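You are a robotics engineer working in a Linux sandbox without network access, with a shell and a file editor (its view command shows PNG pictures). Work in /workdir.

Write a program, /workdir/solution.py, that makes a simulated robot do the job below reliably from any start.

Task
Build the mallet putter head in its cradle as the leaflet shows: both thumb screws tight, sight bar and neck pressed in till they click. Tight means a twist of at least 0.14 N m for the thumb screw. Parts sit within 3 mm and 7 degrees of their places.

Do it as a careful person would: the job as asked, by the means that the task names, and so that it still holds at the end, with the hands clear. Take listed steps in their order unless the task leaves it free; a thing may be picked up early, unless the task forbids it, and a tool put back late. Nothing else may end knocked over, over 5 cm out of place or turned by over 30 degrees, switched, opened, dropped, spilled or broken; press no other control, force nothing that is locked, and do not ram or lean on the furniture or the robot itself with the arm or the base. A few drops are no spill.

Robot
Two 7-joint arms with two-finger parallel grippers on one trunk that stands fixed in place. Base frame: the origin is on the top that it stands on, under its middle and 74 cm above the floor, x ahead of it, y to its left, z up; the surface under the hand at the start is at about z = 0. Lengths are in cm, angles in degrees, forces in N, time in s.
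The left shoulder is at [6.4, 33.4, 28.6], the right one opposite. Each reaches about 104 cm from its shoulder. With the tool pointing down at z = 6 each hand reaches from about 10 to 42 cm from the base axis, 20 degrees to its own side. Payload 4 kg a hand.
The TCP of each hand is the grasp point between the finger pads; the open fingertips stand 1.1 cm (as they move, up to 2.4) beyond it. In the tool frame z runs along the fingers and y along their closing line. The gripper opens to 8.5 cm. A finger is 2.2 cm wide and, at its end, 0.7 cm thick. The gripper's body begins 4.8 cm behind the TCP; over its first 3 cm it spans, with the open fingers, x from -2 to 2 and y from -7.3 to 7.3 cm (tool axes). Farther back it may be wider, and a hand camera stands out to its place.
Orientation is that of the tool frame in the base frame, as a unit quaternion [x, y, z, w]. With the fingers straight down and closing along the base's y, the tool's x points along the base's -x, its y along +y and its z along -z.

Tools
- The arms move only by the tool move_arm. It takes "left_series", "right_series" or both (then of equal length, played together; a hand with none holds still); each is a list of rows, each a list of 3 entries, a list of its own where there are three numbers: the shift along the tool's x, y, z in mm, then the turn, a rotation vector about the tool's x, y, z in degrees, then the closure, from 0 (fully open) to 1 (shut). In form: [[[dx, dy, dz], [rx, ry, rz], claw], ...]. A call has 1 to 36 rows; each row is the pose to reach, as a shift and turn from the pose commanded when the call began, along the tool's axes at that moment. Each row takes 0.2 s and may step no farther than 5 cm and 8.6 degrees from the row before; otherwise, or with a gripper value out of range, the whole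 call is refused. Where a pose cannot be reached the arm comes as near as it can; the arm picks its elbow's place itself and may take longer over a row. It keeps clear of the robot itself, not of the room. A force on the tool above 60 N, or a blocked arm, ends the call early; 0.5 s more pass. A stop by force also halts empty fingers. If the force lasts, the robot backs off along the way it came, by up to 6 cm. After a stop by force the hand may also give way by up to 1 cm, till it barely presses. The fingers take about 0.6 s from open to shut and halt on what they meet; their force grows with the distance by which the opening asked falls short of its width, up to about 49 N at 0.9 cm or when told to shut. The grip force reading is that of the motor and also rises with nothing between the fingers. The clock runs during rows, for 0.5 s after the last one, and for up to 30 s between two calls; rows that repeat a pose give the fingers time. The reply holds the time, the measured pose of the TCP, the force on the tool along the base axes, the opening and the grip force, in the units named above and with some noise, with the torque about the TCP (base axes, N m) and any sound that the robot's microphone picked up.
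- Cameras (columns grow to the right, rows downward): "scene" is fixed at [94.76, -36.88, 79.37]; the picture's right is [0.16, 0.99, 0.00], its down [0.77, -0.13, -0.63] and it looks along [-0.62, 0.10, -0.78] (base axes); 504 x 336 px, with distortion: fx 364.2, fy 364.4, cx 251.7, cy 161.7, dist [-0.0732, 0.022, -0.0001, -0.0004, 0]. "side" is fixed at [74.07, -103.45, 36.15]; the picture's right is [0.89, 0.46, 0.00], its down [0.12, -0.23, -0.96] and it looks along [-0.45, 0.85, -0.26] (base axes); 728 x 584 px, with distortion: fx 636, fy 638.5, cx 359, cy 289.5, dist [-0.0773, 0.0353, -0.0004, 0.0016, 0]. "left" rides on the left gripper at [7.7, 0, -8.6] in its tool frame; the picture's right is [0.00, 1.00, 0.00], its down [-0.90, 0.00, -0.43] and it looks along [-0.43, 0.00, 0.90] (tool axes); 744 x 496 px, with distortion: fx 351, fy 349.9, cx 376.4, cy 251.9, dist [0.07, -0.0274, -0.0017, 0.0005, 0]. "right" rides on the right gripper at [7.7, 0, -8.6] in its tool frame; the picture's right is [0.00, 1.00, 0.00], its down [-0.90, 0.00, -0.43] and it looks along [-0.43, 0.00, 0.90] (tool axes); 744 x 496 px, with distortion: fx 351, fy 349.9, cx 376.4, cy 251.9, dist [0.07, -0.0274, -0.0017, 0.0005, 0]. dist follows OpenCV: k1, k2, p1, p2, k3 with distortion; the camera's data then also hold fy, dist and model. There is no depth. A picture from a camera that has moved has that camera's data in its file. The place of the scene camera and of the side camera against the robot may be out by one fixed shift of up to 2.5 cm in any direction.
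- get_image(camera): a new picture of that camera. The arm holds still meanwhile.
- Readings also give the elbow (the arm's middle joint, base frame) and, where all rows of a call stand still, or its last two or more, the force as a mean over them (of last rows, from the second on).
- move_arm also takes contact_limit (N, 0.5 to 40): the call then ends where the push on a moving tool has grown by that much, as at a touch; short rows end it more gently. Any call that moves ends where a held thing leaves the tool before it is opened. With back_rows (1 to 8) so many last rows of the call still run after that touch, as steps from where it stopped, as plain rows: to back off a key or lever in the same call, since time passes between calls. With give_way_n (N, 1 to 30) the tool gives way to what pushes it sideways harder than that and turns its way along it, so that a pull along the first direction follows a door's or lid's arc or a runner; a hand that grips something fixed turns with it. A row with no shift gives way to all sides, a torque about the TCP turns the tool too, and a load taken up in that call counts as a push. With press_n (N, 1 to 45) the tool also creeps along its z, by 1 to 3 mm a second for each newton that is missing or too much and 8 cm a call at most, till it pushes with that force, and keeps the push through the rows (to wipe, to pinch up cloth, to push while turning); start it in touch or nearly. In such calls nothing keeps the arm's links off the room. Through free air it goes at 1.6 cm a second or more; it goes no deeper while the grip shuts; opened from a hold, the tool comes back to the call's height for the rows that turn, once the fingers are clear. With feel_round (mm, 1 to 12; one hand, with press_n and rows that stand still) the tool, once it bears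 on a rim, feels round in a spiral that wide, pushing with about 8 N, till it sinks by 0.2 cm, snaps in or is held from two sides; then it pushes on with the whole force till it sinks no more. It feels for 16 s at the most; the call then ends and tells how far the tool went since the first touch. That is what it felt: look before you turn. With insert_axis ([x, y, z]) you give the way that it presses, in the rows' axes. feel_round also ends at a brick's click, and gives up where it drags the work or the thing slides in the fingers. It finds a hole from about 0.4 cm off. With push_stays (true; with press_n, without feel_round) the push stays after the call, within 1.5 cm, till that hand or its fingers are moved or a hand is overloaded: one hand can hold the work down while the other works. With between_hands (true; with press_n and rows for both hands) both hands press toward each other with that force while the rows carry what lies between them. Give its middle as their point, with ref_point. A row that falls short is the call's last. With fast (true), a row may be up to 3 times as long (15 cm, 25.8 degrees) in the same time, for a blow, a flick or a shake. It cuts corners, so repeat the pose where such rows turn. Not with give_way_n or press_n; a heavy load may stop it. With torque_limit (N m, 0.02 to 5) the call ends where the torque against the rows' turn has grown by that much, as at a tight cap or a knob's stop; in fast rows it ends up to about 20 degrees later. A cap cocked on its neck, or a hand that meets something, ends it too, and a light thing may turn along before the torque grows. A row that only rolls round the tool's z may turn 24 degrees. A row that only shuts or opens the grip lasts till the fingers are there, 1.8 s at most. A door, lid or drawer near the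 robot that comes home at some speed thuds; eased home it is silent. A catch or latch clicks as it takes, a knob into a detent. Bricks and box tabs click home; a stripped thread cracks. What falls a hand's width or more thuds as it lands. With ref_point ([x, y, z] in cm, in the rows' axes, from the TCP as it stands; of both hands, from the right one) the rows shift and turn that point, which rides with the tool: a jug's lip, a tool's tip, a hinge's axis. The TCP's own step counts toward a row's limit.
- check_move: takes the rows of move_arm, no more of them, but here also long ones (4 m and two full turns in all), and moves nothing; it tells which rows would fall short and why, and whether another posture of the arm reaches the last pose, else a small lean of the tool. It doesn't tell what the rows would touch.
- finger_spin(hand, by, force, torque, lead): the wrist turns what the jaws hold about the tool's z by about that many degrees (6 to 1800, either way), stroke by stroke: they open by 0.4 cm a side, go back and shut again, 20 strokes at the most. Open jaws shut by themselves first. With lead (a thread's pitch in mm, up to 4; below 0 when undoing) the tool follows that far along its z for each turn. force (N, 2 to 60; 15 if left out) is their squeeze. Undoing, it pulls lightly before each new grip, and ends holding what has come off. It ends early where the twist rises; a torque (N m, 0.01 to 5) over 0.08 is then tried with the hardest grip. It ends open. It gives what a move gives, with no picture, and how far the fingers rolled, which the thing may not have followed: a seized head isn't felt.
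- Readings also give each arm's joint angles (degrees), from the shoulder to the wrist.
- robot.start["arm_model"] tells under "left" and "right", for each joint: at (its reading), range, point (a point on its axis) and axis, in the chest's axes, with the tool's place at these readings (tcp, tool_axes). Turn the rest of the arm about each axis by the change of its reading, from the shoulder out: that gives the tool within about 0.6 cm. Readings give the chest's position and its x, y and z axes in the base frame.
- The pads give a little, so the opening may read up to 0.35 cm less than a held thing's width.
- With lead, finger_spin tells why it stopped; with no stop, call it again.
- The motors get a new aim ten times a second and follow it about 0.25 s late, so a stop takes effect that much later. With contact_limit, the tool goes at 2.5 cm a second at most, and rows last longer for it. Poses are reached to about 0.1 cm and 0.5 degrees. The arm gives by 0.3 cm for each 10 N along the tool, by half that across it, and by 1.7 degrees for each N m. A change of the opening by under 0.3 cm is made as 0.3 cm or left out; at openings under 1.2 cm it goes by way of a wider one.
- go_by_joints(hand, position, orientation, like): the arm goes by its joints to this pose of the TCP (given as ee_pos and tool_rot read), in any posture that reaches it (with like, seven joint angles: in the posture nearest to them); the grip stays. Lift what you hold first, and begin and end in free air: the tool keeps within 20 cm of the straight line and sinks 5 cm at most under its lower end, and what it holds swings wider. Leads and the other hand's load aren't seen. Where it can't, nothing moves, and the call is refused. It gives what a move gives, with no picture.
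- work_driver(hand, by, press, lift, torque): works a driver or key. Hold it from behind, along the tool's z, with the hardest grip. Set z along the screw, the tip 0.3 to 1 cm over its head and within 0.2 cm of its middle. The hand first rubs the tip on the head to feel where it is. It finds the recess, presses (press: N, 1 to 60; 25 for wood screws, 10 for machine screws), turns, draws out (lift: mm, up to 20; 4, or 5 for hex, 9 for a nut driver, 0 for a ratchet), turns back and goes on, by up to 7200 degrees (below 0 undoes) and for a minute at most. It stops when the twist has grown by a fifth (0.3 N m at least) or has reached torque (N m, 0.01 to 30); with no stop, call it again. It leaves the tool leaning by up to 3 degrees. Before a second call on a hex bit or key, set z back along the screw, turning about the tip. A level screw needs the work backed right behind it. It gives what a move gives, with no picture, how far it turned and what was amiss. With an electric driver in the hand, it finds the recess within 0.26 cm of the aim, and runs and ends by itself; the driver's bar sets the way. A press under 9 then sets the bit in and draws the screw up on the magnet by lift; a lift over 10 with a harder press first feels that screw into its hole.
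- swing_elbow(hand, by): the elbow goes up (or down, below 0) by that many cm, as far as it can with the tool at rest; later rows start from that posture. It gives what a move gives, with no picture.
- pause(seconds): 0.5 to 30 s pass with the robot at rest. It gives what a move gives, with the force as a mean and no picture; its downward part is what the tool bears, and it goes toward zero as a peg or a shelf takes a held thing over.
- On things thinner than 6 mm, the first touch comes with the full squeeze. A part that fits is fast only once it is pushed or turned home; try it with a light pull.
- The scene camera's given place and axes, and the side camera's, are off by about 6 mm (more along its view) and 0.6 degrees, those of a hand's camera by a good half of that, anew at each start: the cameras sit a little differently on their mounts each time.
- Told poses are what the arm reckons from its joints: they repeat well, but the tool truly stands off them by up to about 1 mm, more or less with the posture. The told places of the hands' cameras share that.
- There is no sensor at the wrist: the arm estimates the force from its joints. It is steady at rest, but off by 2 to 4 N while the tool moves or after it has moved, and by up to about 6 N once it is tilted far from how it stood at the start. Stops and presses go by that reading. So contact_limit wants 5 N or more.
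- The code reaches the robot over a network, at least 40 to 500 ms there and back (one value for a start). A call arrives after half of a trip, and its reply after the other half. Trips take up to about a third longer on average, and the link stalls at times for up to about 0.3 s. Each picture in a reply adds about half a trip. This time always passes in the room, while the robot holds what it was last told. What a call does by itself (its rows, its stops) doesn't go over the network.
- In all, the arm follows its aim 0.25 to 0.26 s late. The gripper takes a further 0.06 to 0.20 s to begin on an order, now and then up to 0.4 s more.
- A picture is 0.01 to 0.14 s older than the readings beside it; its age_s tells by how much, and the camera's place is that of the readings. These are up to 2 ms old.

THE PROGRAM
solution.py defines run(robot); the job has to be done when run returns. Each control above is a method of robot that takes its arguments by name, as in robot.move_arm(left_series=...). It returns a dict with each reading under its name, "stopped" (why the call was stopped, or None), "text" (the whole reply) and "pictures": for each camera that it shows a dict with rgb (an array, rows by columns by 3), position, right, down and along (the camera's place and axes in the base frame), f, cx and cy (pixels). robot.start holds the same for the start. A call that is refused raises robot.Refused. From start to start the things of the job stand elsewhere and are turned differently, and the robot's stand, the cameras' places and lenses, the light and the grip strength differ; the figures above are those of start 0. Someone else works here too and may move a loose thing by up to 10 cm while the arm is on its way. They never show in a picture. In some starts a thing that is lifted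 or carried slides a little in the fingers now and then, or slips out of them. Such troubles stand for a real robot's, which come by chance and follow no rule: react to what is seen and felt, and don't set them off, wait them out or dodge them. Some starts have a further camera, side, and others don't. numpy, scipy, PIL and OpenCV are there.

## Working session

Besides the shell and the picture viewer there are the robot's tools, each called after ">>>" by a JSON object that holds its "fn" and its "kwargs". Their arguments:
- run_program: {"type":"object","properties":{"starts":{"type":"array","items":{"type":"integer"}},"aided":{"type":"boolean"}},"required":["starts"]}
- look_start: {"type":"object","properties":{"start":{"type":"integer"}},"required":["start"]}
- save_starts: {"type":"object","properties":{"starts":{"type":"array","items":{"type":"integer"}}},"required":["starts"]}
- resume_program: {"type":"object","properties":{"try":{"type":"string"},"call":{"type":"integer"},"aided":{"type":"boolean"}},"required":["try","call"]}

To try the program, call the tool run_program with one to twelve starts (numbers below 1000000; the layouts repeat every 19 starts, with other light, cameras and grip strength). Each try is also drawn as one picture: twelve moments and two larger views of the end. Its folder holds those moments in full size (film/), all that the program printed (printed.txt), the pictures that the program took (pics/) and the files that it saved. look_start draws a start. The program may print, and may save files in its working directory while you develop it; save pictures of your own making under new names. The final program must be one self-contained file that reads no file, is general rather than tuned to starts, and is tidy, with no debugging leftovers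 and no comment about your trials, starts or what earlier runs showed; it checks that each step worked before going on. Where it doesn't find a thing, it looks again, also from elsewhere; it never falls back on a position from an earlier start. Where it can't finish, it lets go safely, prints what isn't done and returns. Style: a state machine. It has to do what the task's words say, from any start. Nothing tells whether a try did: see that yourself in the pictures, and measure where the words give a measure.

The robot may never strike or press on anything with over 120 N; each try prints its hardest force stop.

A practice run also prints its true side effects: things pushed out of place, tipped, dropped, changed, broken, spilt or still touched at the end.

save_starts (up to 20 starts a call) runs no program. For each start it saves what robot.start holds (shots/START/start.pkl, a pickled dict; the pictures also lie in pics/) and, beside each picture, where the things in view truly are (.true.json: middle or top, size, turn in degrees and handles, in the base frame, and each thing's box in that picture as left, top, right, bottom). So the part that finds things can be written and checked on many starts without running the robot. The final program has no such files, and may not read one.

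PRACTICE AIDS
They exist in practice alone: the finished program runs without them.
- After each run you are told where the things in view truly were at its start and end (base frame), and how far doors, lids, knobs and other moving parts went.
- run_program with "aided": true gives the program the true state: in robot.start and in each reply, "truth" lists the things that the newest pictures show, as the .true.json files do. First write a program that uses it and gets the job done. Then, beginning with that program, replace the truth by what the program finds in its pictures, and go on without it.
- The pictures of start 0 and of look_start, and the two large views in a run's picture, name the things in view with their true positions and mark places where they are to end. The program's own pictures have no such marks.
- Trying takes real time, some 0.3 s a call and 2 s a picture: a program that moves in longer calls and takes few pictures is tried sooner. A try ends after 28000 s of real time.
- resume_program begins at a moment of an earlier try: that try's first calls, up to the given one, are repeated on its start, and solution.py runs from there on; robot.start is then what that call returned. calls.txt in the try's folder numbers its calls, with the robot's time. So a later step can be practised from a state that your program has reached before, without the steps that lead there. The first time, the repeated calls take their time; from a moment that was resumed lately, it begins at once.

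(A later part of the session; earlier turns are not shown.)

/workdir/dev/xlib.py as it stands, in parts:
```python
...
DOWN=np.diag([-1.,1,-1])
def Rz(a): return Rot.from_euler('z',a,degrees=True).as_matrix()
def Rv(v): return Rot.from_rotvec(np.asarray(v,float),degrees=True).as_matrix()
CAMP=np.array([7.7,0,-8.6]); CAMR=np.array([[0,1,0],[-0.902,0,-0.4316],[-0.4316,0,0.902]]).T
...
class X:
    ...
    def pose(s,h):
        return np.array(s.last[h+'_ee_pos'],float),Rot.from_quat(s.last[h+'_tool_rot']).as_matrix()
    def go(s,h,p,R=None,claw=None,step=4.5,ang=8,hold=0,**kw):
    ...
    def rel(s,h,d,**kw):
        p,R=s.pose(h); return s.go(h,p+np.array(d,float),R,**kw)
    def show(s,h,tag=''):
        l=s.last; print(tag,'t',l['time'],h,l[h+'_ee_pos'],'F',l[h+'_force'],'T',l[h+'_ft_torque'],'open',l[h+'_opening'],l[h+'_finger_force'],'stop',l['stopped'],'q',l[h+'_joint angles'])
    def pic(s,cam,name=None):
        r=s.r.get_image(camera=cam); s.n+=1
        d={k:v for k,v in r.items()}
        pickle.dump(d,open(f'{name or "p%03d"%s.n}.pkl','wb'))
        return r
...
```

>>> {"fn": "run_program", "kwargs": {"starts": [2], "aided": true}}

```text
start 2: the program ran to its end; ended at 38 s after 31 calls; force stops 0; side effects: none; picture: runs/003_start2/film.png
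truly, at the start (base frame, cm): mallet body middle [14.5, -12.7, 1.3], turned -121.0 degrees; face insert middle [32.4, -42.1, 1.3], turned -87.0 degrees; brass weight middle [27.8, -10.2, 1.1], turned 24.0 degrees; brass weight middle [18.7, -43.5, 1.1], turned 75.0 degrees; red weight middle [36.7, -30.0, 1.1], turned 86.0 degrees; red weight middle [18.6, -25.7, 1.1], turned -71.0 degrees; crown plate middle [34.1, 24.1, 1.0], turned 151.0 degrees; thumb screw middle [36.6, -33.9, 1.0], turned -1.0 degrees; thumb screw middle [38.5, -9.8, 1.0], turned 149.0 degrees; sight bar middle [26.7, -25.2, 2.1], turned 11.0 degrees; putter neck middle [40.0, -21.3, 1.1], turned 139.0 degrees; crown rest middle [32.9, 14.5, 0.5], turned -90.0 degrees; leaflet middle [56.4, -22.6, 13.3], turned -95.0 degrees; parts block middle [28.6, -47.2, 0.7], turned -87.0 degrees; ferrules carton middle [72.0, 25.0, 2.8], turned -93.0 degrees; masking tape middle [70.0, -63.0, 1.3], turned -90.0 degrees
truly, at the end (base frame, cm): mallet body middle [14.5, -12.7, 1.3], turned -121.0 degrees; face insert middle [32.4, -42.1, 1.3], turned -87.0 degrees; brass weight middle [27.8, -10.2, 1.1], turned 24.0 degrees; brass weight middle [18.7, -43.5, 1.1], turned 75.0 degrees; red weight middle [36.7, -30.0, 1.1], turned 86.0 degrees; red weight middle [18.6, -25.7, 1.1], turned -71.0 degrees; crown plate middle [34.1, 24.1, 1.0], turned 151.0 degrees; thumb screw middle [36.6, -33.9, 1.0], turned -1.0 degrees; thumb screw middle [38.5, -9.8, 1.0], turned 149.0 degrees; sight bar middle [26.7, -25.2, 2.1], turned 11.0 degrees; putter neck middle [40.0, -21.3, 1.1], turned 139.0 degrees; parts block middle [28.6, -47.2, 0.7], turned -87.0 degrees; leaflet middle [56.4, -22.6, 13.3], turned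 -95.0 degrees; crown rest middle [32.9, 14.5, 0.5], turned -90.0 degrees
0]]
 t 2.0 left [34.92, 24.98, 35.0] F [-1.3, -0.4, -0.3] T [-0.04, -0.15, 0.12] open 8.51 0.0 stop None q [1.7, -1.2, -13.0, 99.8, -0.4, 81.3, 165.3]
dict_keys(['stopped', 'text', 'taken', 'truth', 'pictures'])
taken
 t 5.4 right [32.03, -22.0, 21.96] F [0.9, 0.0, -0.7] T [-0.02, -0.14, 0.03] open 8.51 0.1 stop None q [100.3, 20.6, 98.5, 122.9, -22.8, 62.0, -170.2]
 t 7.2 right [31.0, -19.92, 8.07] F [0.0, -0.3, 1.0] T [-0.05, -0.05, 0.21] open 8.51 0.1 stop None q [76.0, 36.6, 69.8, 135.8, -53.6, 44.4, -146.3]
 t 10.6 right [40.02, -20.97, 5.95] F [0.6, 0.4, -0.9] T [-0.25, 0.08, 0.23] open 8.51 0.0 stop None q [48.3, 35.4, 40.7, 122.8, -40.4, 35.8, -69.0]
 t 12.2 right [36.88, -32.01, 4.99] F [0.4, -0.1, 0.1] T [0.11, 0.12, 0.12] open 8.51 0.2 stop None q [27.7, 31.8, 35.5, 132.5, -43.1, 27.2, -46.6]
 t 15.6 right [32.06, -42.05, 6.07] F [-0.2, -1.1, -0.5] T [0.09, 0.12, 0.11] open 8.51 0.0 stop None q [24.3, 36.2, 61.2, 138.1, -57.3, 37.7, -97.6]
 t 17.0 right [28.03, -46.99, 12.04] F [-0.1, -0.2, -0.5] T [-0.02, -0.05, -0.06] open 8.51 0.1 stop None q [24.3, 25.7, 76.0, 137.0, -38.8, 42.9, -99.3]
 t 21.3 right [25.37, -34.96, 12.06] F [-1.0, -1.1, -0.3] T [-0.06, -0.26, 0.09] open 8.51 0.1 stop None q [-5.6, 5.7, 0.1, 145.1, 0.5, 29.3, -174.7]
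 t 22.5 right [25.16, -34.07, 11.93] F [-1.1, -0.1, -1.8] T [-0.13, -0.26, 0.1] open 8.51 0.1 stop None q [-13.4, 6.1, -10.9, 145.3, 2.6, 28.9, -175.9]
 t 24.5 right [26.01, -32.13, 13.99] F [-0.6, -0.3, -1.9] T [-0.08, -0.19, -0.1] open 8.51 0.1 stop None q [27.7, 2.2, 27.4, 142.8, -2.5, 35.6, -175.1]
0.2 t 26.4 right [25.92, -32.09, 14.0] F [-0.6, -0.2, -1.5] T [-0.02, -0.16, -0.04] open 6.8 0.0 stop None q [27.6, 2.1, 27.2, 142.9, -2.3, 35.5, -175.2]
0.4 t 28.3 right [25.92, -32.09, 14.0] F [-0.5, -0.2, -1.4] T [-0.02, -0.16, -0.04] open 5.11 0.1 stop None q [27.6, 2.1, 27.2, 142.9, -2.4, 35.5, -175.2]
0.6 t 30.3 right [25.92, -32.09, 13.99] F [-0.5, 0.0, -1.4] T [-0.06, -0.16, -0.04] open 3.44 0.2 stop None q [27.6, 2.1, 27.2, 142.9, -2.4, 35.5, -175.2]
0.8 t 32.3 right [25.92, -32.09, 13.99] F [-0.7, 0.0, -1.4] T [-0.05, -0.17, -0.04] open 1.73 0.1 stop None q [27.6, 2.1, 27.2, 142.9, -2.4, 35.5, -175.2]
1.0 t 34.5 right [25.92, -32.09, 13.99] F [-0.5, 0.1, -1.5] T [-0.07, -0.16, -0.04] open 0.0 32.0 stop None q [27.6, 2.1, 27.2, 142.9, -2.4, 35.5, -175.2]
0 t 37.1 right [25.99, -32.13, 14.04] F [-0.7, 0.4, -1.8] T [-0.16, -0.16, -0.06] open 8.47 0.0 stop None q [27.5, 2.1, 27.3, 142.7, -2.4, 35.7, -175.2]
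```

```bash
cd /workdir; ls -R runs/003_start2 | head -80; head -c 3000 runs/003_start2/printed.txt; cat runs/003_start2/calls.txt
```

```text
runs/003_start2:
calls.txt
film
film.png
p001.pkl
p002.pkl
p003.pkl
p004.pkl
p005.pkl
p006.pkl
p007.pkl
p008.pkl
p009.pkl
p010.pkl
p011.pkl
p012.pkl
p013.pkl
p014.pkl
p015.pkl
pics
printed.txt
solution.py

runs/003_start2/film:
00_0s.png
01_5s.png
02_5s.png
03_11s.png
04_16s.png
05_21s.png
06_21s.png
07_26s.png
08_32s.png
09_37s.png
10_37s.png
11_38s.png

runs/003_start2/pics:
000_left.json
000_left.png
000_right.json
000_right.png
000_scene.json
000_scene.png
000_side.json
000_side.png
002_left.json
002_left.png
005_right.json
005_right.png
007_right.json
007_right.png
010_right.json
010_right.png
012_right.json
012_right.png
014_right.json
014_right.png
017_right.json
017_right.png
020_right.json
020_right.png
022_right.json
022_right.png
026_right.json
026_right.png
028_right.json
028_right.png
030_right.json
030_right.png
033_right.json
033_right.png
035_right.json
035_right.png
037_right.json
037_right.png
['Refused', 'start']
dict_keys(['stopped', 'text', 'time', 'left_ee_pos', 'left_tool_rot', 'left_force', 'left_ft_torque', 'left_opening', 'left_finger_force', 'left_joint angles', 'left_elbow', 'right_ee_pos', 'right_tool_rot', 'right_force', 'right_ft_torque', 'right_opening', 'right_finger_force', 'right_joint angles', 'right_elbow', "left joints allow a turn about the tool's z of", 'chest position', 'chest axes', 'truth', 'pictures']) dict_keys([])
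time: 2.0
left_ee_pos: [34.92, 24.98, 35.0]
left_tool_rot: [-0.001, 1.0, -0.001, 0.001]
left_force: [-1.3, -0.4, -0.3]
left_ft_torque: [-0.04, -0.15, 0.12]
left_opening: 8.51
left_finger_force: 0.0
left_joint angles: [1.7, -1.2, -13.0, 99.8, -0.4, 81.3, 165.3]
left_elbow: [4.98, 33.59, 70.6]
right_ee_pos: [44.22, -49.43, 30.74]
right_tool_rot: [-0.001, 1.0, 0.0, 0.0]
right_force: [-0.2, 0.0, 0.1]
right_ft_torque: [0.0, -0.03, -0.02]
right_opening: 8.51
right_finger_force: 0.0
right_joint angles: [8.8, 17.7, 44.0, 89.7, -12.4, 77.6, -143.5]
right_elbow: [19.1, -31.69, 68.5]
left joints allow a turn about the tool's z of: [10.0, -340.0]
chest position: [0.0, -0.0, 28.58]
chest axes: [[1.0, 0.0001, 0.0], [-0.0001, 1.0, 0.0], [0.0, 0.0, 1.0]]
 t 2.0 left [34.92, 24.98, 35.0] F [-1.3, -0.4, -0.3] T [-0.04, -0.15, 0.12] open 8.51 0.0 stop None q [1.7, -1.2, -13.0, 99.8, -0.4, 81.3, 165.3]
dict_keys(['stopped', 'text', 'taken', 'truth', 'pictures'])
taken
 t 5.4 right [32.03, -22.0, 21.96] F [0.9, 0.0, -0.7] T [-0.02, -0.14, 0.03] open 8.51 0.1 stop None q [100.3, 20.6, 98.5, 122.9, -22.8, 62.0, -170.2]
 t 7.2 right [31.0, -19.92, 8.07] F [0.0, -0.3, 1.0] T [-0.05, -0.05, 0.21] open 8.51 0.1 stop None q [76.0, 36.6, 69.8, 135.8, -53.6, 44.4, -146.3]
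 t 10.6 right [40.02, -20.97, 5.95] F [0.6, 0.4, -0.9] T [-0.25, 0.08, 0.23] open 8.51 0.0 stop None q [48.3, 35.4, 40.7, 122.8, -40.4, 35.8, -69.0]
 t 12.2 right [36.88, -32.01, 4.99] F [0.4, -0.1, 0.1] T [0.11, 0.12, 0.12] open 8.51 0.2 stop None q [27.7, 31.8, 35.5, 132.5, -43.1, 27.2, -46.6]
 t 15.6 right [32.06, -42.05, 6.07] F [-0.2, -1.1, -0.5] T [0.09, 0.12, 0.11] open 8.51 0.0 stop None q [24.3, 36.2, 61.2, 138.1, -57.3, 37.7, -97.6]
 t 17.0 right [28.03, -46.99, 12.04] F [-0.1, -0.2, -0.5] T [-0.02, -0.05, -0.06] open 8.51 0.1 stop None q [24.3, 25.7, 76.0, 137.0, -38.8, 42.9, -99.3]
 t 21.3 right [25.37, -34.96, 12.06] F [-1.0, -1.1, -0.3] T [-0.06, -0.26, 0.09] open 8.51 0.1 stop None q [-5.6, 5.7, 0.1, 145.1, 0.5, 29.3, -174.7]
 t 22.5 right [25.16, -34.07, 11.93] F [-1.1, -0.1, -1.8] T [-0.13, -0.26, 0.1] open 8.51 0.1 stop None q [-13.4, 6.1, -10.9, 145.3, 2.6, 28.9, -175.9]
 t 24.5 right [26.01, -32.13, 13.99] F [-0.6, -0.3, -1.9] T [-0.08, -0.19, -0.1] open 8.51 0.1 stop None q [27.7, 2.2, 27.4, 142.8, -2.5, 35.6, -175.1]
0.2 t 26.4 right [25.92, -32.09, 14.0] F [-0.6, -0.2, -1.5] T [-0.02, -0.16, -0.04] open 6.8 0.0 stop None q [27.6, 2.1, 27.2, 142.9, -2.3, 35.5, -175.2]
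0.4 t 28.3 right [25.92, -32.09, 14.0] F [-0.5, -0.2, -1.4] T [-0.02, -1 2.0 s move_arm
2 2.2 s get_image
3 5.4 s move_arm
4 5.6 s get_image
5 7.2 s move_arm
6 7.4 s get_image
7 10.6 s move_arm
8 10.8 s get_image
9 12.2 s move_arm
10 12.4 s get_image
11 15.6 s move_arm
12 15.8 s get_image
13 17.0 s move_arm
14 17.2 s get_image
15 21.3 s move_arm
16 21.5 s get_image
17 22.5 s move_arm
18 22.7 s get_image
19 24.5 s move_arm
20 26.4 s move_arm
21 26.5 s get_image
22 28.3 s move_arm
23 28.5 s get_image
24 30.3 s move_arm
25 30.5 s get_image
26 32.3 s move_arm
27 32.5 s get_image
28 34.5 s move_arm
29 34.7 s get_image
30 37.1 s move_arm
31 37.3 s get_image
```

View /workdir/runs/003_start2/film.png

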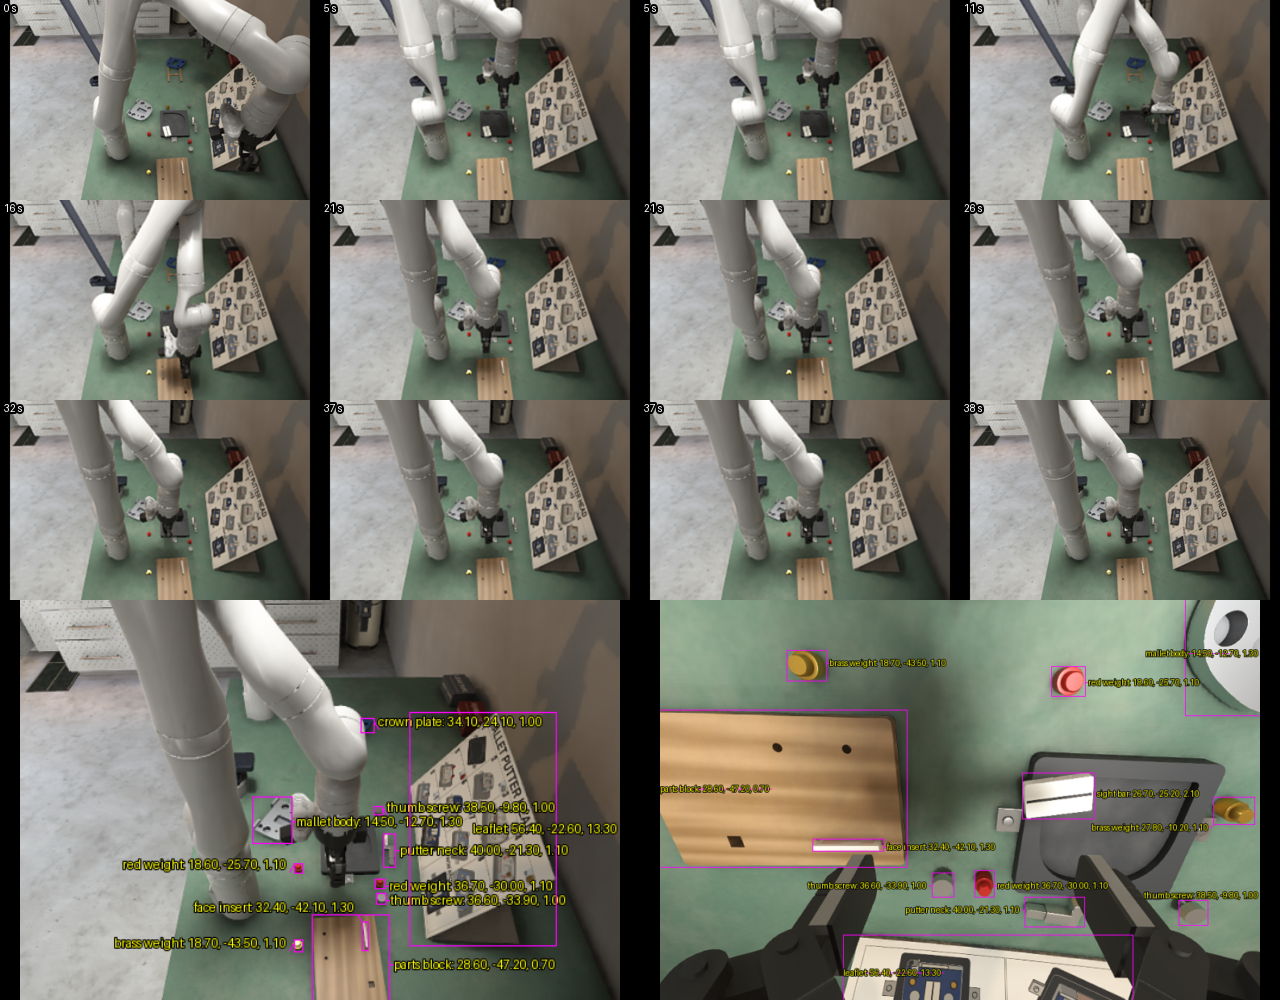

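```bash
cd /workdir; cat > dev/mont.py <<'EOF'
import sys
from PIL import Image, ImageDraw
def mont(files,out,cols=2,scale=1.0,crop=None):
    ims=[Image.open(f).convert('RGB') for f in files]
    if crop: ims=[i.crop(crop) for i in ims]
    w=int(max(i.size[0] for i in ims)*scale); h=int(max(i.size[1] for i in ims)*scale)
    W=Image.new('RGB',(w*cols,h*((len(ims)+cols-1)//cols)))
    for k,(i,f) in enumerate(zip(ims,files)):
        i=i.resize((int(i.size[0]*scale),int(i.size[1]*scale)),Image.LANCZOS)
        ImageDraw.Draw(i).text((3,3),f.split('/')[-1],fill=(255,255,0))
        W.paste(i,((k%cols)*w,(k//cols)*h))
    W.save(out)
if __name__=='__main__':
    a=sys.argv[1:]; crop=None
    if a[0].startswith('c='): crop=tuple(map(int,a[0][2:].split(','))); a=a[1:]
    mont(a[3:],a[0],int(a[1]),float(a[2]),crop)
EOF
python3 dev/mont.py tmp/a.png 2 1 runs/003_start2/pics/0{05,07,10,12,14,33}_right.png
```

```text
(no output)
```

View /workdir/tmp/a.png

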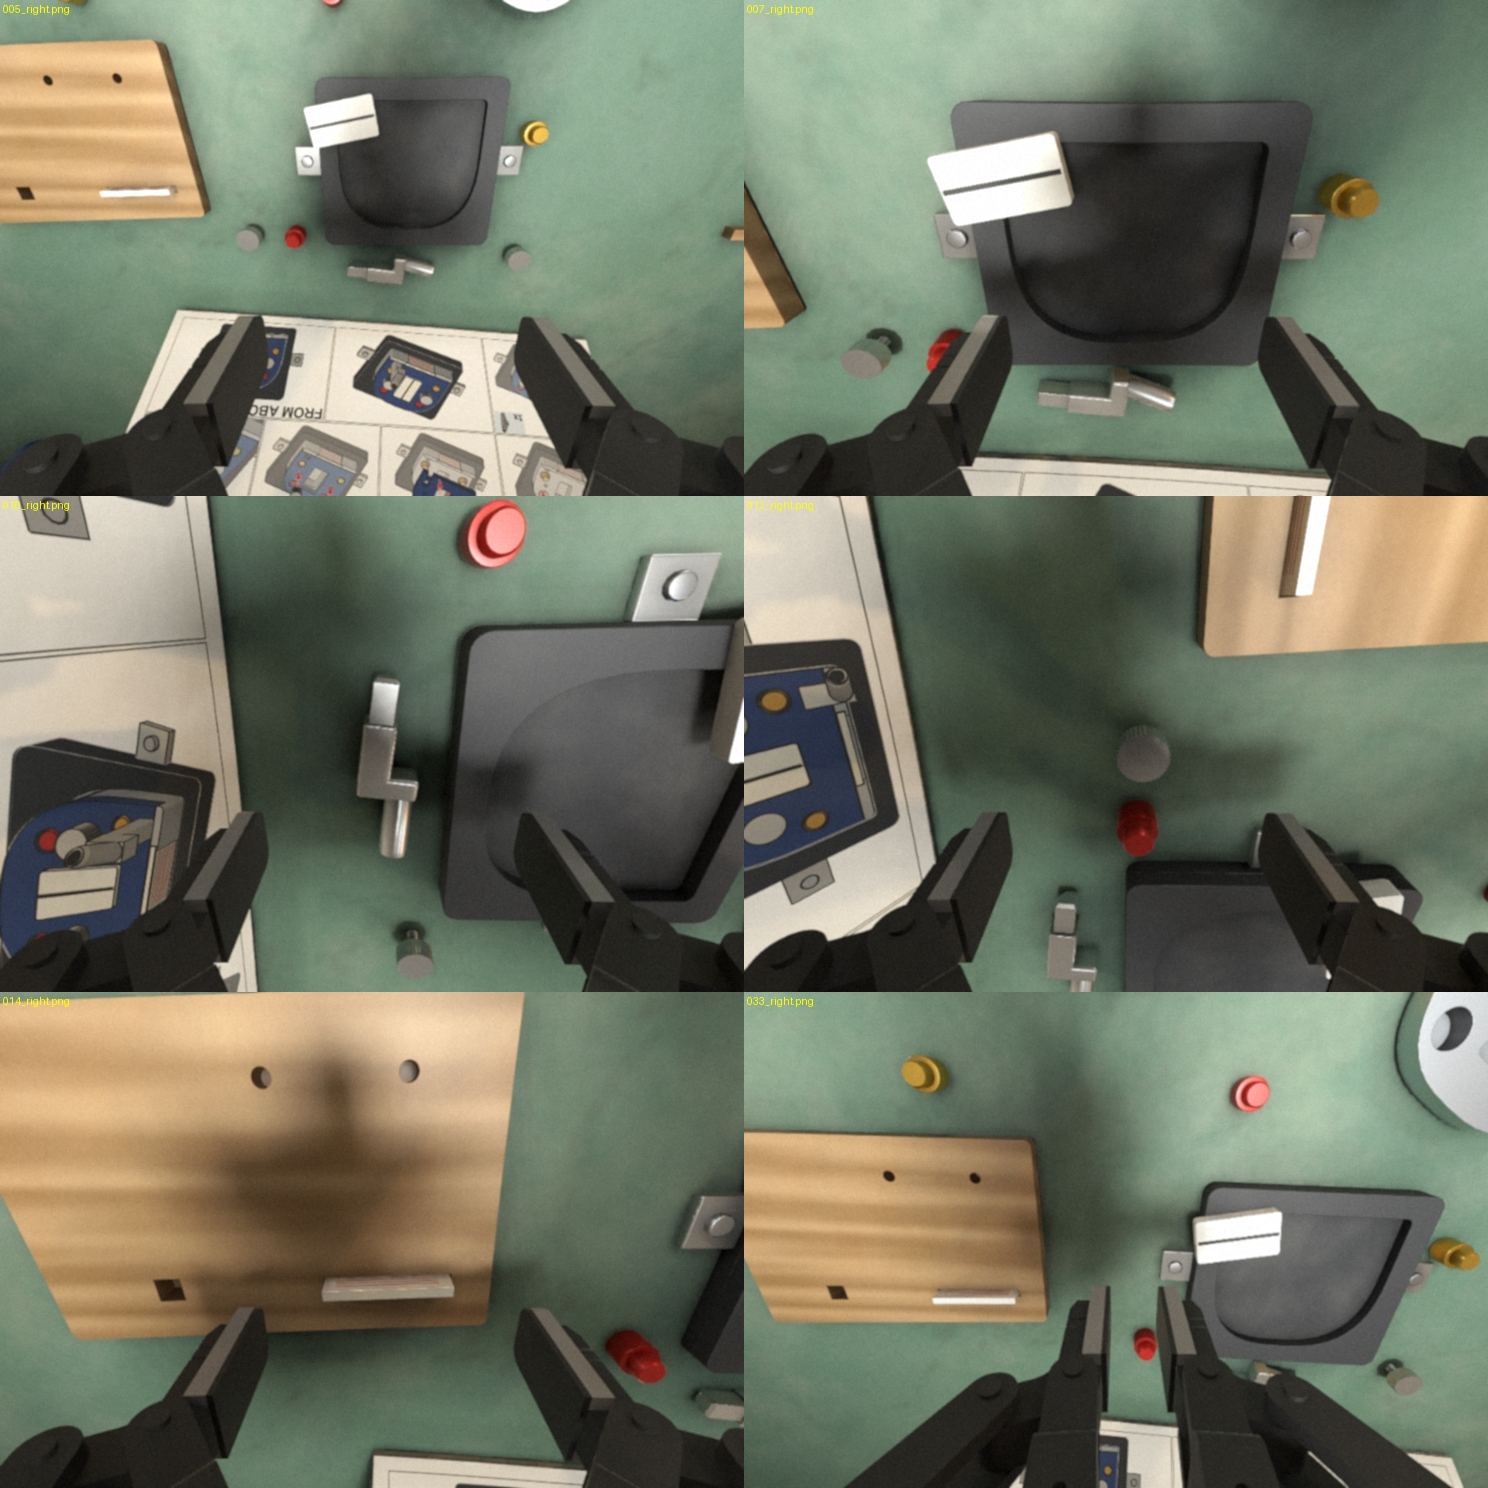

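```bash
cd /workdir; cat > dev/kin0.py <<'EOF'
class Kin:
    def __init__(s,start,h):
        m=start['arm_model'][h]; C=np.array(start['chest axes'],float).T; c=np.array(start['chest position'],float)
        s.at=np.array(m['at']); s.lim=np.array(m['range'])
        s.pt=np.array(m['point'])@C.T+c; s.ax=np.array(m['axis'])@C.T; s.ax/=np.linalg.norm(s.ax,axis=1)[:,None]
        s.tcp=C@np.array(m['tcp'])+c; s.R=Rot.from_matrix(C@np.array(m['tool_axes']).T).as_matrix()
    def fk(s,q):
        R=np.eye(3); t=np.zeros(3); P=[];A=[]
        Rs=Rot.from_rotvec(s.ax*(np.array(q)-s.at)[:,None],degrees=True).as_matrix()
        for i in range(7):
            P.append(R@s.pt[i]+t); A.append(R@s.ax[i])
            t=t+R@(s.pt[i]-Rs[i]@s.pt[i]); R=R@Rs[i]
        return R@s.tcp+t,R@s.R,np.array(P),np.array(A)
    def ik(s,p,R,q,it=60):
        q=np.array(q,float)
        for k in range(it):
            t,Rt,P,A=s.fk(q)
            e=np.r_[p-t,30*Rot.from_matrix(R@Rt.T).as_rotvec()]
            if np.linalg.norm(e)<0.02: return q
            J=np.vstack([np.cross(A,t-P).T,30*A.T])
            d=np.degrees(J.T@np.linalg.solve(J@J.T+4*np.eye(6),e))
            d*=min(1,25/np.abs(d).max())
            q=np.clip(q+d,s.lim[:,0]+3,s.lim[:,1]-3)
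        return None
    def best(s,p,R,n=40):
        rng=np.random.default_rng(0); out=[]
        for k in range(n):
            q0=np.array([rng.uniform(-120,120),rng.uniform(0,60),rng.uniform(-40,40),rng.uniform(50,130),0,rng.uniform(30,90),rng.uniform(-170,170)])
            q=s.ik(np.array(p,float),R,q0)
            if q is not None:
                P=s.fk(q)[2]; out.append((P[3,2]-0.3*max(0,abs(q[6])-150)-0.1*abs(q[2]),q))
        return max(out,key=lambda a:a[0])[1] if out else None
EOF
cat dev/xlib.py dev/kin0.py > /tmp/k.py; cat >> /tmp/k.py <<'EOF'
import re,ast
st=pickle.load(open('shots/2/start.pkl','rb'))
K=Kin(st,'right')
for l in open('runs/003_start2/printed.txt'):
    m=re.search(r'right (\[.*?\]) F.* q (\[.*\])',l)
    if m:
        p=np.array(ast.literal_eval(m[1])); q=ast.literal_eval(m[2]); print(p,np.round(K.fk(q)[0]-p,2))
for h in ('left','right'):
    K=Kin(st,h); t,R,P,A=K.fk(np.zeros(7)); print(np.round(t,2),np.round(R,3),np.round(P,2),np.round(A,3),sep='\n')
EOF
python3 /tmp/k.py
```

```text
[ 32.03 -22.    21.96] [ 0.   -0.02  0.  ]
[ 31.   -19.92   8.07] [0.03 0.03 0.02]
[ 40.02 -20.97   5.95] [ 0.02 -0.02  0.01]
[ 36.88 -32.01   4.99] [0.03 0.04 0.02]
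[ 32.06 -42.05   6.07] [-0.04 -0.   -0.  ]
[ 28.03 -46.99  12.04] [ 0.03 -0.01  0.  ]
[ 25.37 -34.96  12.06] [-0.01  0.03 -0.  ]
[ 25.16 -34.07  11.93] [-0.01  0.02 -0.  ]
[ 26.01 -32.13  13.99] [-0.08  0.03 -0.  ]
[ 25.92 -32.09  14.  ] [-0.02 -0.02 -0.02]
[ 25.92 -32.09  14.  ] [-0.02  0.01 -0.02]
[ 25.92 -32.09  13.99] [-0.02  0.01 -0.01]
[ 25.92 -32.09  13.99] [-0.02  0.01 -0.01]
[ 25.92 -32.09  13.99] [-0.02  0.01 -0.01]
[ 25.99 -32.13  14.04] [ 0.01 -0.02  0.01]
[  6.    32.88 133.04]
[[-1. -0. -0.]
 [ 0. -1.  0.]
 [-0.  0.  1.]]
[[  6.    33.    15.75]
 [  6.    33.54  28.58]
 [  5.99  34.18  49.62]
 [  6.    33.53  70.66]
 [  6.    32.91  91.5 ]
 [  6.    32.88 102.09]
 [  6.    32.87 118.83]]
[[ 0.  0. -1.]
 [ 0.  1.  0.]
 [-0.  0.  1.]
 [ 0.  1. -0.]
 [-0. -0.  1.]
 [ 0.  1. -0.]
 [-0.  0.  1.]]
[  5.99 -32.87 133.05]
[[-1.  0. -0.]
 [-0. -1.  0.]
 [-0.  0.  1.]]
[[  6.   -33.    15.75]
 [  6.   -33.54  28.58]
 [  6.   -34.18  49.62]
 [  5.99 -33.54  70.66]
 [  5.99 -32.9   91.51]
 [  6.   -32.88 102.1 ]
 [  5.99 -32.86 118.85]]
[[ 0.  0.  1.]
 [ 0.  1.  0.]
 [-0.  0. -1.]
 [ 0.  1. -0.]
 [-0. -0. -1.]
 [ 0.  1. -0.]
 [ 0. -0. -1.]]
```

>>> {"fn": "save_starts", "kwargs": {"starts": [19,38,21,40,1007,500003]}}

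```text
shots/19: start.pkl, pics/000_scene.true.json, pics/000_right.true.json, pics/000_left.true.json, pics/000_side.true.json
shots/38: start.pkl, pics/000_scene.true.json, pics/000_right.true.json, pics/000_left.true.json, pics/000_side.true.json
shots/21: start.pkl, pics/000_scene.true.json, pics/000_right.true.json, pics/000_left.true.json, pics/000_side.true.json
shots/40: start.pkl, pics/000_scene.true.json, pics/000_right.true.json, pics/000_left.true.json, pics/000_side.true.json
shots/1007: start.pkl, pics/000_scene.true.json, pics/000_right.true.json, pics/000_left.true.json, pics/000_side.true.json
shots/500003: start.pkl, pics/000_scene.true.json, pics/000_right.true.json, pics/000_left.true.json, pics/000_side.true.json
```

```bash
cd /workdir; python3 -c "
import json,glob,pickle,numpy as np
for i in (0,19,38,1007,2,21,40,500003):
    T={}
    s=pickle.load(open(f'shots/{i}/start.pkl','rb'))
    print('=====',i,i%19, s['left_ee_pos'], s['right_ee_pos'], list(s['pictures']), s['pictures']['scene']['position'], s['pictures']['right']['f'],s['pictures']['right']['dist'],s['pictures']['left']['f'])
    for f in glob.glob(f'shots/{i}/pics/*.true.json'):
        for t in json.load(open(f))['things']:
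            T[(t['name'],tuple(t['centre']))]=t
    print([(k[0][:6],)+k[1] for k in sorted(T)][:8])
"; python3 dev/mont.py tmp/a.png 3 0.66 shots/{0,19,38,1007,2,21,40,500003,7}/pics/000_right.png
```

```text
===== 0 0 [45.32, -7.63, 34.84] [42.14, -46.45, 28.93] ['scene', 'right', 'left', 'side'] [ 94.76 -36.88  79.37] 351.0 [ 0.07   -0.0274 -0.0017  0.0005  0.    ] 351.0
[('brass ', 29.2, -23.5, 2.7), ('brass ', 34.7, -22.2, 1.9), ('crown ', 25.8, 9.2, 1.2), ('crown ', 22.0, 5.0, 0.5), ('face i', 48.1, -28.7, 1.3), ('leafle', 61.2, -6.2, 13.3), ('mallet', 18.6, -18.5, 1.3), ('parts ', 48.9, -35.1, 0.7)]
===== 19 0 [37.15, -5.96, 24.6] [45.84, -52.38, 27.22] ['scene', 'right', 'left', 'side'] [ 81.26 -83.46  65.86] 351.0 [ 0.07   -0.0274 -0.0017  0.0005  0.    ] 351.0
[('brass ', 29.2, -23.6, 2.7), ('brass ', 34.7, -22.2, 1.9), ('crown ', 25.8, 9.2, 1.2), ('crown ', 22.0, 5.0, 0.5), ('face i', 48.1, -28.7, 1.3), ('leafle', 61.2, -6.2, 13.3), ('mallet', 18.6, -18.5, 1.3), ('parts ', 48.9, -35.1, 0.7)]
===== 38 0 [54.35, -1.32, 27.88] [50.56, -55.71, 24.48] ['scene', 'right', 'left', 'side'] [ 90.22 -33.62  83.66] 351.0 [ 0.07   -0.0274 -0.0017  0.0005  0.    ] 351.0
[('brass ', 29.2, -23.6, 2.7), ('brass ', 34.7, -22.2, 1.9), ('crown ', 25.8, 9.2, 1.2), ('crown ', 22.0, 5.0, 0.5), ('face i', 48.1, -28.7, 1.3), ('leafle', 61.2, -6.2, 13.3), ('mallet', 18.6, -18.5, 1.3), ('parts ', 48.9, -35.1, 0.7)]
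===== 1007 0 [53.73, -7.99, 32.13] [43.66, -46.49, 28.99] ['scene', 'right', 'left', 'side'] [ 79.86 -78.36  72.53] 351.0 [ 0.07   -0.0274 -0.0017  0.0005  0.    ] 351.0
[('brass ', 29.2, -23.6, 2.7), ('brass ', 34.7, -22.2, 1.9), ('crown ', 25.8, 9.2, 1.2), ('face i', 48.1, -28.7, 1.3), ('leafle', 61.2, -6.2, 13.3), ('mallet', 18.6, -18.5, 1.3), ('parts ', 48.9, -35.1, 0.7), ('putter', 23.3, -38.2, 1.1)]
===== 2 2 [45.81, 4.18, 24.67] [44.21, -49.44, 30.75] ['scene', 'right', 'left', 'side'] [ 21.04 -74.4   82.16] 351.0 [ 0.07   -0.0274 -0.0017  0.0005  0.    ] 351.0
[('brass ', 18.7, -43.5, 1.1), ('brass ', 27.8, -10.2, 1.1), ('crown ', 34.1, 24.1, 1.0), ('crown ', 32.9, 14.5, 0.5), ('face i', 32.4, -42.1, 1.3), ('ferrul', 72.0, 25.0, 2.8), ('leafle', 56.4, -22.6, 13.3), ('mallet', 14.5, -12.7, 1.3)]
===== 21 2 [37.61, -0.94, 26.94] [50.76, -46.43, 25.8] ['scene', 'right', 'left', 'side'] [ 18.96 -69.95  85.9 ] 351.0 [ 0.07   -0.0274 -0.0017  0.0005  0.    ] 351.0
[('brass ', 18.7, -43.5, 1.1), ('brass ', 27.8, -10.2, 1.1), ('crown ', 34.1, 24.1, 1.0), ('crown ', 32.9, 14.5, 0.5), ('face i', 32.4, -42.1, 1.3), ('leafle', 56.4, -22.6, 13.3), ('mallet', 14.5, -12.7, 1.3), ('maskin', 70.0, -63.0, 1.3)]
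===== 40 2 [45.74, 4.5, 25.79] [48.02, -40.36, 23.88] ['scene', 'right', 'left', 'side'] [ 24.94 -81.21  66.83] 351.0 [ 0.07   -0.0274 -0.0017  0.0005  0.    ] 351.0
[('brass ', 18.7, -43.5, 1.1), ('brass ', 27.8, -10.2, 1.1), ('crown ', 34.1, 24.1, 1.0), ('crown ', 32.9, 14.5, 0.5), ('face i', 32.4, -42.1, 1.3), ('ferrul', 72.0, 25.0, 2.8), ('leafle', 56.4, -22.6, 13.3), ('mallet', 14.5, -12.7, 1.3)]
===== 500003 18 [54.27, -3.1, 29.83] [42.93, -45.73, 30.65] ['scene', 'right', 'left', 'side'] [-11.6  -8.1 102.1] 351.0 [ 0.07   -0.0274 -0.0017  0.0005  0.    ] 351.0
[('brass ', 35.1, -20.3, 1.1), ('brass ', 36.2, -40.1, 1.1), ('crown ', 7.4, 18.1, 0.4), ('face i', 29.3, -38.7, 1.3), ('ferrul', 67.0, 30.0, 2.8), ('leafle', 52.3, -17.2, 13.3), ('mallet', 18.7, 2.6, 1.3), ('maskin', 65.0, -58.0, 1.3)]
```

View /workdir/tmp/a.png

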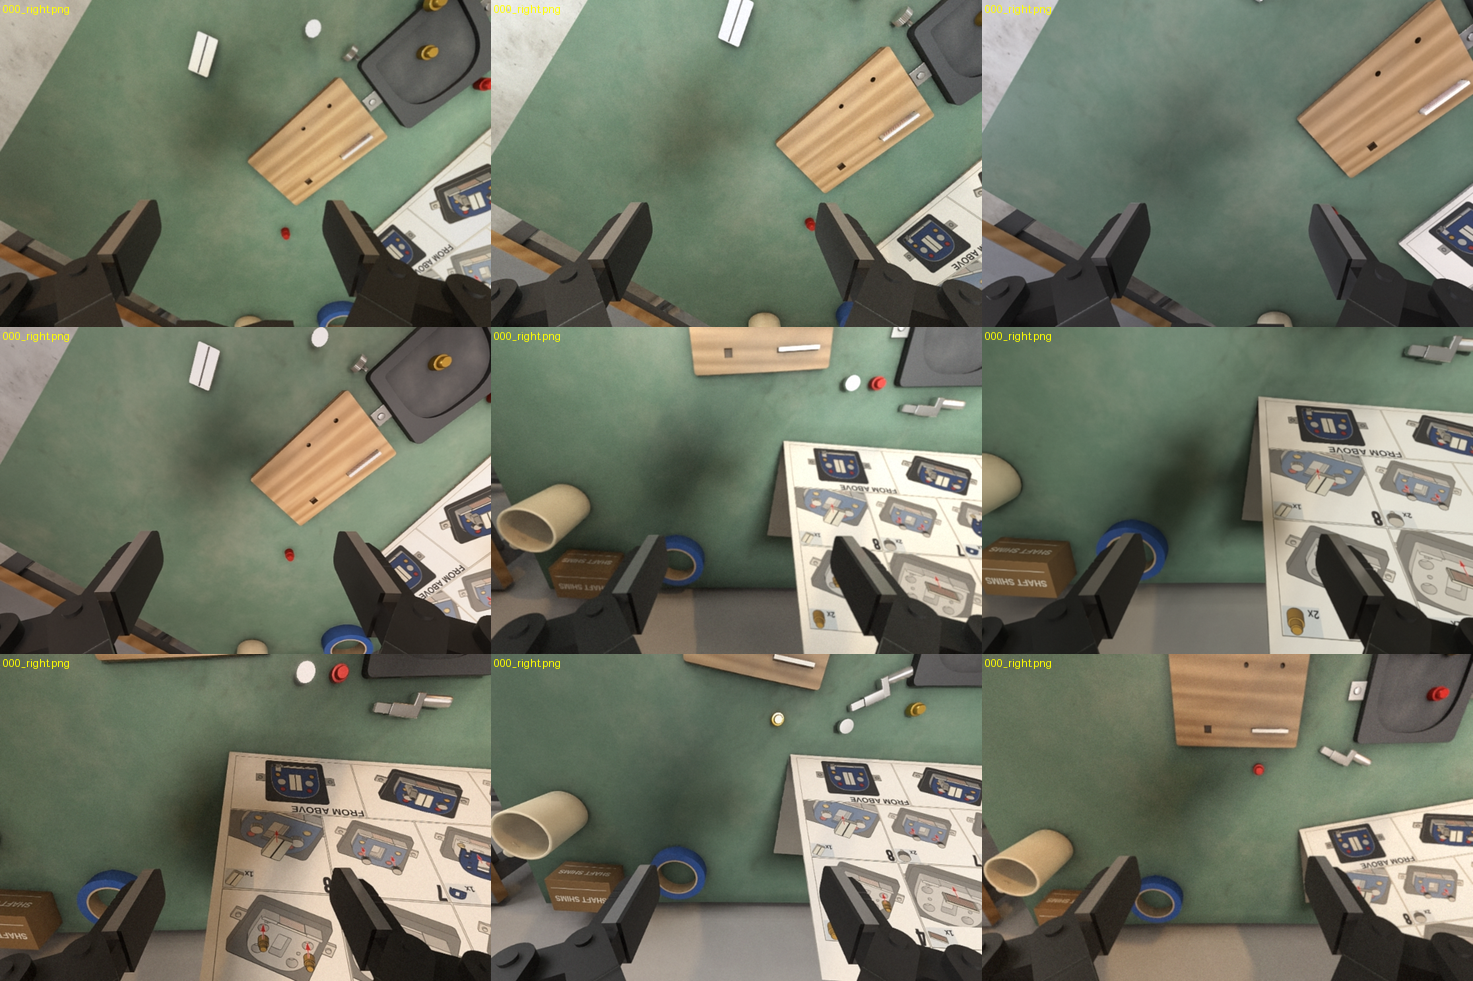

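```bash
cd /workdir; cat > dev/x2.py <<'EOF'
def campose(c,target,yaw):
    c=np.array(c,float); z=np.array(target,float)-c; z/=np.linalg.norm(z)
    x=Rz(yaw)@np.array([0,1.,0]); x-=z*(x@z); x/=np.linalg.norm(x)
    Rc=np.array([x,np.cross(z,x),z]).T
    R=Rot.from_matrix(Rc@CAMR.T).as_matrix()
    return c-R@CAMP,R
def jgo(x,h,p,R,K):
    q=K[h].best(p,R)
    if q is None: print('no ik',p); return False
    t0=x.last['time']
    try:
        x.last=x.r.go_by_joints(hand=h,position=[float(v) for v in p],orientation=[float(v) for v in Rot.from_matrix(R).as_quat()],like=[float(v) for v in q])
    except x.r.Refused as e:
        print('refused',e); return False
    print('  jgo dt',round(x.last['time']-t0,1),'want q',np.round(q),'err',np.round(x.pose(h)[0]-p,2)); x.show(h)
    return True
def orbit(x,h,K,tgt,name,yaws,dist=14,tilt=0,up=10):
    # tool vertical + extra tilt, camera axis on the target
    for y in yaws:
        R=Rz(y)@DOWN@Rv([0,tilt,0]); a=R@CAMR[:,2]
        p=np.array(tgt)-a*dist-R@CAMP
        x.rel(h,[0,0,max(0,up+tgt[2]-x.pose(h)[0][2])])
        if jgo(x,h,p+[0,0,max(0,up+tgt[2]-p[2])],R,K):
            x.go(h,p,R); x.pic(h,f'{name}_{y}_{tilt}')
EOF
cat > dev/e2.py <<'EOF'
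def run(robot):
    x=X(robot); K={h:Kin(robot.start,h) for h in ('left','right')}
    x.rel('left',[0,0,10]); x.rel('right',[0,0,5])
    jgo(x,'right',np.array([30,-50,35.]),DOWN,K)
    h='left'
    orbit(x,h,K,[30.7,15.5,2.6],'body',[0,-60,100,170],dist=17)
    orbit(x,h,K,[30.7,15.5,2.6],'body',[0,90],dist=15,tilt=25)
    orbit(x,h,K,[30.7,15.5,1.3],'body',[0,-40],dist=20,tilt=-30)
    orbit(x,h,K,[37.8,38.7,0.8],'crown',[0,90,170,-90],dist=17)
    orbit(x,h,K,[37.8,38.7,0.8],'crown',[0],dist=15,tilt=25)
    orbit(x,h,K,[27,-3,1.6],'cradle',[0,90,-90],dist=22)
    orbit(x,h,K,[13.9,8.8,1],'screw',[-90,170],dist=13.5)
    orbit(x,h,K,[13.9,8.8,1],'screw',[170],dist=17,tilt=-35)
    x.rel(h,[0,0,20])
    n=Rz(-82+90)@np.array([-0.85,0,0.52]); u=Rz(-82+90)@np.array([0,1.,0]); v=np.cross(u,n); v*=np.sign(v[2])
    c=np.array([52.8,2.4,13.3])+Rz(8)@np.array([-2.,0,0])
    for a,b in ((10,5),(-10,5),(-10,-6),(10,-6)):
        t=c+u*a+v*b; p,R=campose(t+n*19,t,8)
        if jgo(x,h,p,R,K): x.pic(h,f'leaf_{a}_{b}')
EOF
cat dev/xlib.py dev/kin0.py dev/x2.py dev/e2.py > solution.py
```

```text
(no output)
```

>>> {"fn": "run_program", "kwargs": {"starts": [1], "aided": true}}

```text
start 1: the program ran to its end; ended at 222 s after 82 calls; force stops 0; side effects: putter leaflet is still touched; picture: runs/005_start1/film.png
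truly, at the start (base frame, cm): mallet body middle [30.7, 15.5, 1.3], turned -97.0 degrees; face insert middle [29.6, -20.6, 1.3], turned -91.0 degrees; brass weight middle [13.2, -15.0, 1.1], turned -172.0 degrees; brass weight middle [26.7, -8.8, 1.7], turned 14.0 degrees; red weight middle [35.2, -21.2, 1.1], turned -132.0 degrees; red weight middle [20.5, -10.6, 2.7], turned 93.0 degrees; crown plate middle [37.8, 38.7, 0.4], turned -127.0 degrees; thumb screw middle [13.9, 8.8, 1.0], turned -89.0 degrees; thumb screw middle [37.0, -8.7, 1.0], turned 134.0 degrees; sight bar middle [32.5, -42.3, 0.5], turned -169.0 degrees; putter neck middle [6.8, -14.9, 1.1], turned -21.0 degrees; leaflet middle [52.8, 2.4, 13.3], turned -82.0 degrees; crown rest middle [27.9, 29.5, 0.5], turned -90.0 degrees; parts block middle [25.5, -25.6, 0.7], turned -91.0 degrees; ferrules carton middle [67.0, 40.0, 2.8], turned -93.0 degrees
truly, at the end (base frame, cm): mallet body middle [30.4, 22.2, 1.3], turned -91.0 degrees; face insert middle [29.6, -20.7, 1.3], turned -90.0 degrees; brass weight middle [13.2, -15.0, 1.1], turned -171.0 degrees; brass weight middle [21.3, -7.4, 1.7], turned -1.0 degrees; red weight middle [33.0, -21.5, 1.1], turned -128.0 degrees; red weight middle [21.5, -3.0, 1.7], turned 96.0 degrees; crown plate middle [37.8, 38.7, 0.4], turned -127.0 degrees; thumb screw middle [13.9, 8.8, 1.0], turned -89.0 degrees; thumb screw middle [33.5, -9.8, 1.0], turned 122.0 degrees; sight bar middle [32.4, -42.2, 0.5], turned -169.0 degrees; putter neck middle [6.8, -14.9, 1.1], turned -21.0 degrees; leaflet middle [30.0, 7.8, 4.3], turned -116.0 degrees; crown rest middle [26.2, 32.9, 0.5], turned -74.0 degrees; ferrules carton middle [67.0, 40.0, 2.8], turned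 -93.0 degrees; mug middle [53.0, -68.0, 4.8], turned -50.0 degrees; parts block middle [25.5, -25.6, 0.7], turned -91.0 degrees
0.   19.   97.   -7.   70. -164.] err [-0.01 -0.03 -0.01]
 t 133.1 left [40.98, 38.67, 10.79] F [0.8, -1.1, -1.1] T [0.14, 0.09, -0.2] open 8.52 0.1 stop None q [7.0, 39.9, 21.7, 97.5, -8.7, 69.7, -162.0]
  jgo dt 15.1 want q [ 62.  26.   1. 109.  -1.  44. 119.] err [ 0.01 -0.03 -0.02]
 t 150.4 left [25.21, -3.03, 12.82] F [0.8, -0.1, 0.1] T [0.01, 0.06, -0.12] open 8.52 0.0 stop None q [62.4, 26.6, 0.8, 109.0, -0.5, 44.4, 118.7]
  jgo dt 5.5 want q [ 61.  29.  -0. 104.   0.  47.  29.] err [-0.01  0.03 -0.03]
 t 157.8 left [26.99, -4.77, 12.81] F [1.2, -1.3, -0.4] T [0.19, 0.19, 0.0] open 8.52 0.1 stop None q [59.6, 29.1, -1.5, 104.2, 0.8, 46.8, 28.6]
  jgo dt 9.7 want q [  59.   26.    1.  110.   -0.   44. -148.] err [ 0.01 -0.04  0.02]
 t 169.4 left [27.01, -1.24, 12.86] F [0.0, -1.0, 0.6] T [0.16, 0.01, -0.04] open 8.52 0.1 stop None q [60.3, 25.8, 2.6, 110.3, -1.3, 44.0, -146.9]
  jgo dt 2.3 want q [  89.   16.   19.  135.  -10.   31. -151.] err [-0.07  0.01  0.03]
 t 173.5 left [13.83, 6.94, 11.03] F [1.0, -0.5, -1.0] T [0.17, 0.13, -0.09] open 8.52 0.0 stop None q [88.9, 15.8, 19.0, 134.5, -9.6, 30.9, -152.1]
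  jgo dt 5.2 want q [ 75.  13.  -1. 138.   0.  29. -66.] err [ 0.06  0.   -0.02]
 t 181.1 left [12.12, 9.13, 10.98] F [0.6, -0.6, 0.0] T [0.03, 0.13, 0.05] open 8.52 0.0 stop None q [73.8, 13.3, -2.0, 138.2, 1.3, 28.6, -67.2]
  jgo dt 3.3 want q [ 43.  35.  -1. 114. -21.  63. -19.] err [-0.   -0.   -0.04]
 t 186.6 left [17.41, 8.18, 10.96] F [1.3, -0.4, 0.1] T [-0.08, -0.03, -0.09] open 8.52 0.0 stop None q [42.9, 34.5, -1.3, 114.3, -20.4, 62.6, -19.8]
  jgo dt 7.2 want q [ 44.  13.   1. 115.  43.  39.  97.] err [0.04 0.   0.01]
 t 196.5 left [47.08, 11.69, 24.42] F [-0.3, -0.8, -1.0] T [0.15, 0.12, 0.08] open 8.52 0.1 stop None q [41.2, 12.7, -3.3, 115.2, 44.2, 39.4, 95.8]
  jgo dt 2.7 want q [60. 33.  3. 83. 35. 55. 96.] err [-0.01 -0.05  0.03]
 t 199.2 left [49.81, -8.17, 24.44] F [0.4, -2.4, -0.5] T [0.35, 0.17, 0.33] open 8.52 0.1 stop None q [58.4, 32.9, 0.9, 82.5, 36.4, 55.7, 95.5]
  jgo dt 11.2 want q [  64.   38.    1.   94. -135.  -47. -103.] err [ 0.09 -0.39  1.29]
 t 210.4 left [44.25, -9.3, 16.35] F [1.7, -3.7, 19.4] T [0.4, 0.63, 0.07] open 8.57 0.9 stop None q [63.1, 36.6, -1.1, 92.9, -135.8, -48.1, -101.4]
  jgo dt 11.3 want q [ 54.  20.   2. 129.  67.  30.  61.] err [-0.09 -0.5   0.44]
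 t 221.7 left [41.29, 10.39, 15.5] F [-2.5, -6.0, 8.7] T [0.13, 0.07, 0.33] open 8.64 3.3 stop None q [52.9, 19.6, 0.7, 128.2, 64.9, 30.3, 62.0]
```

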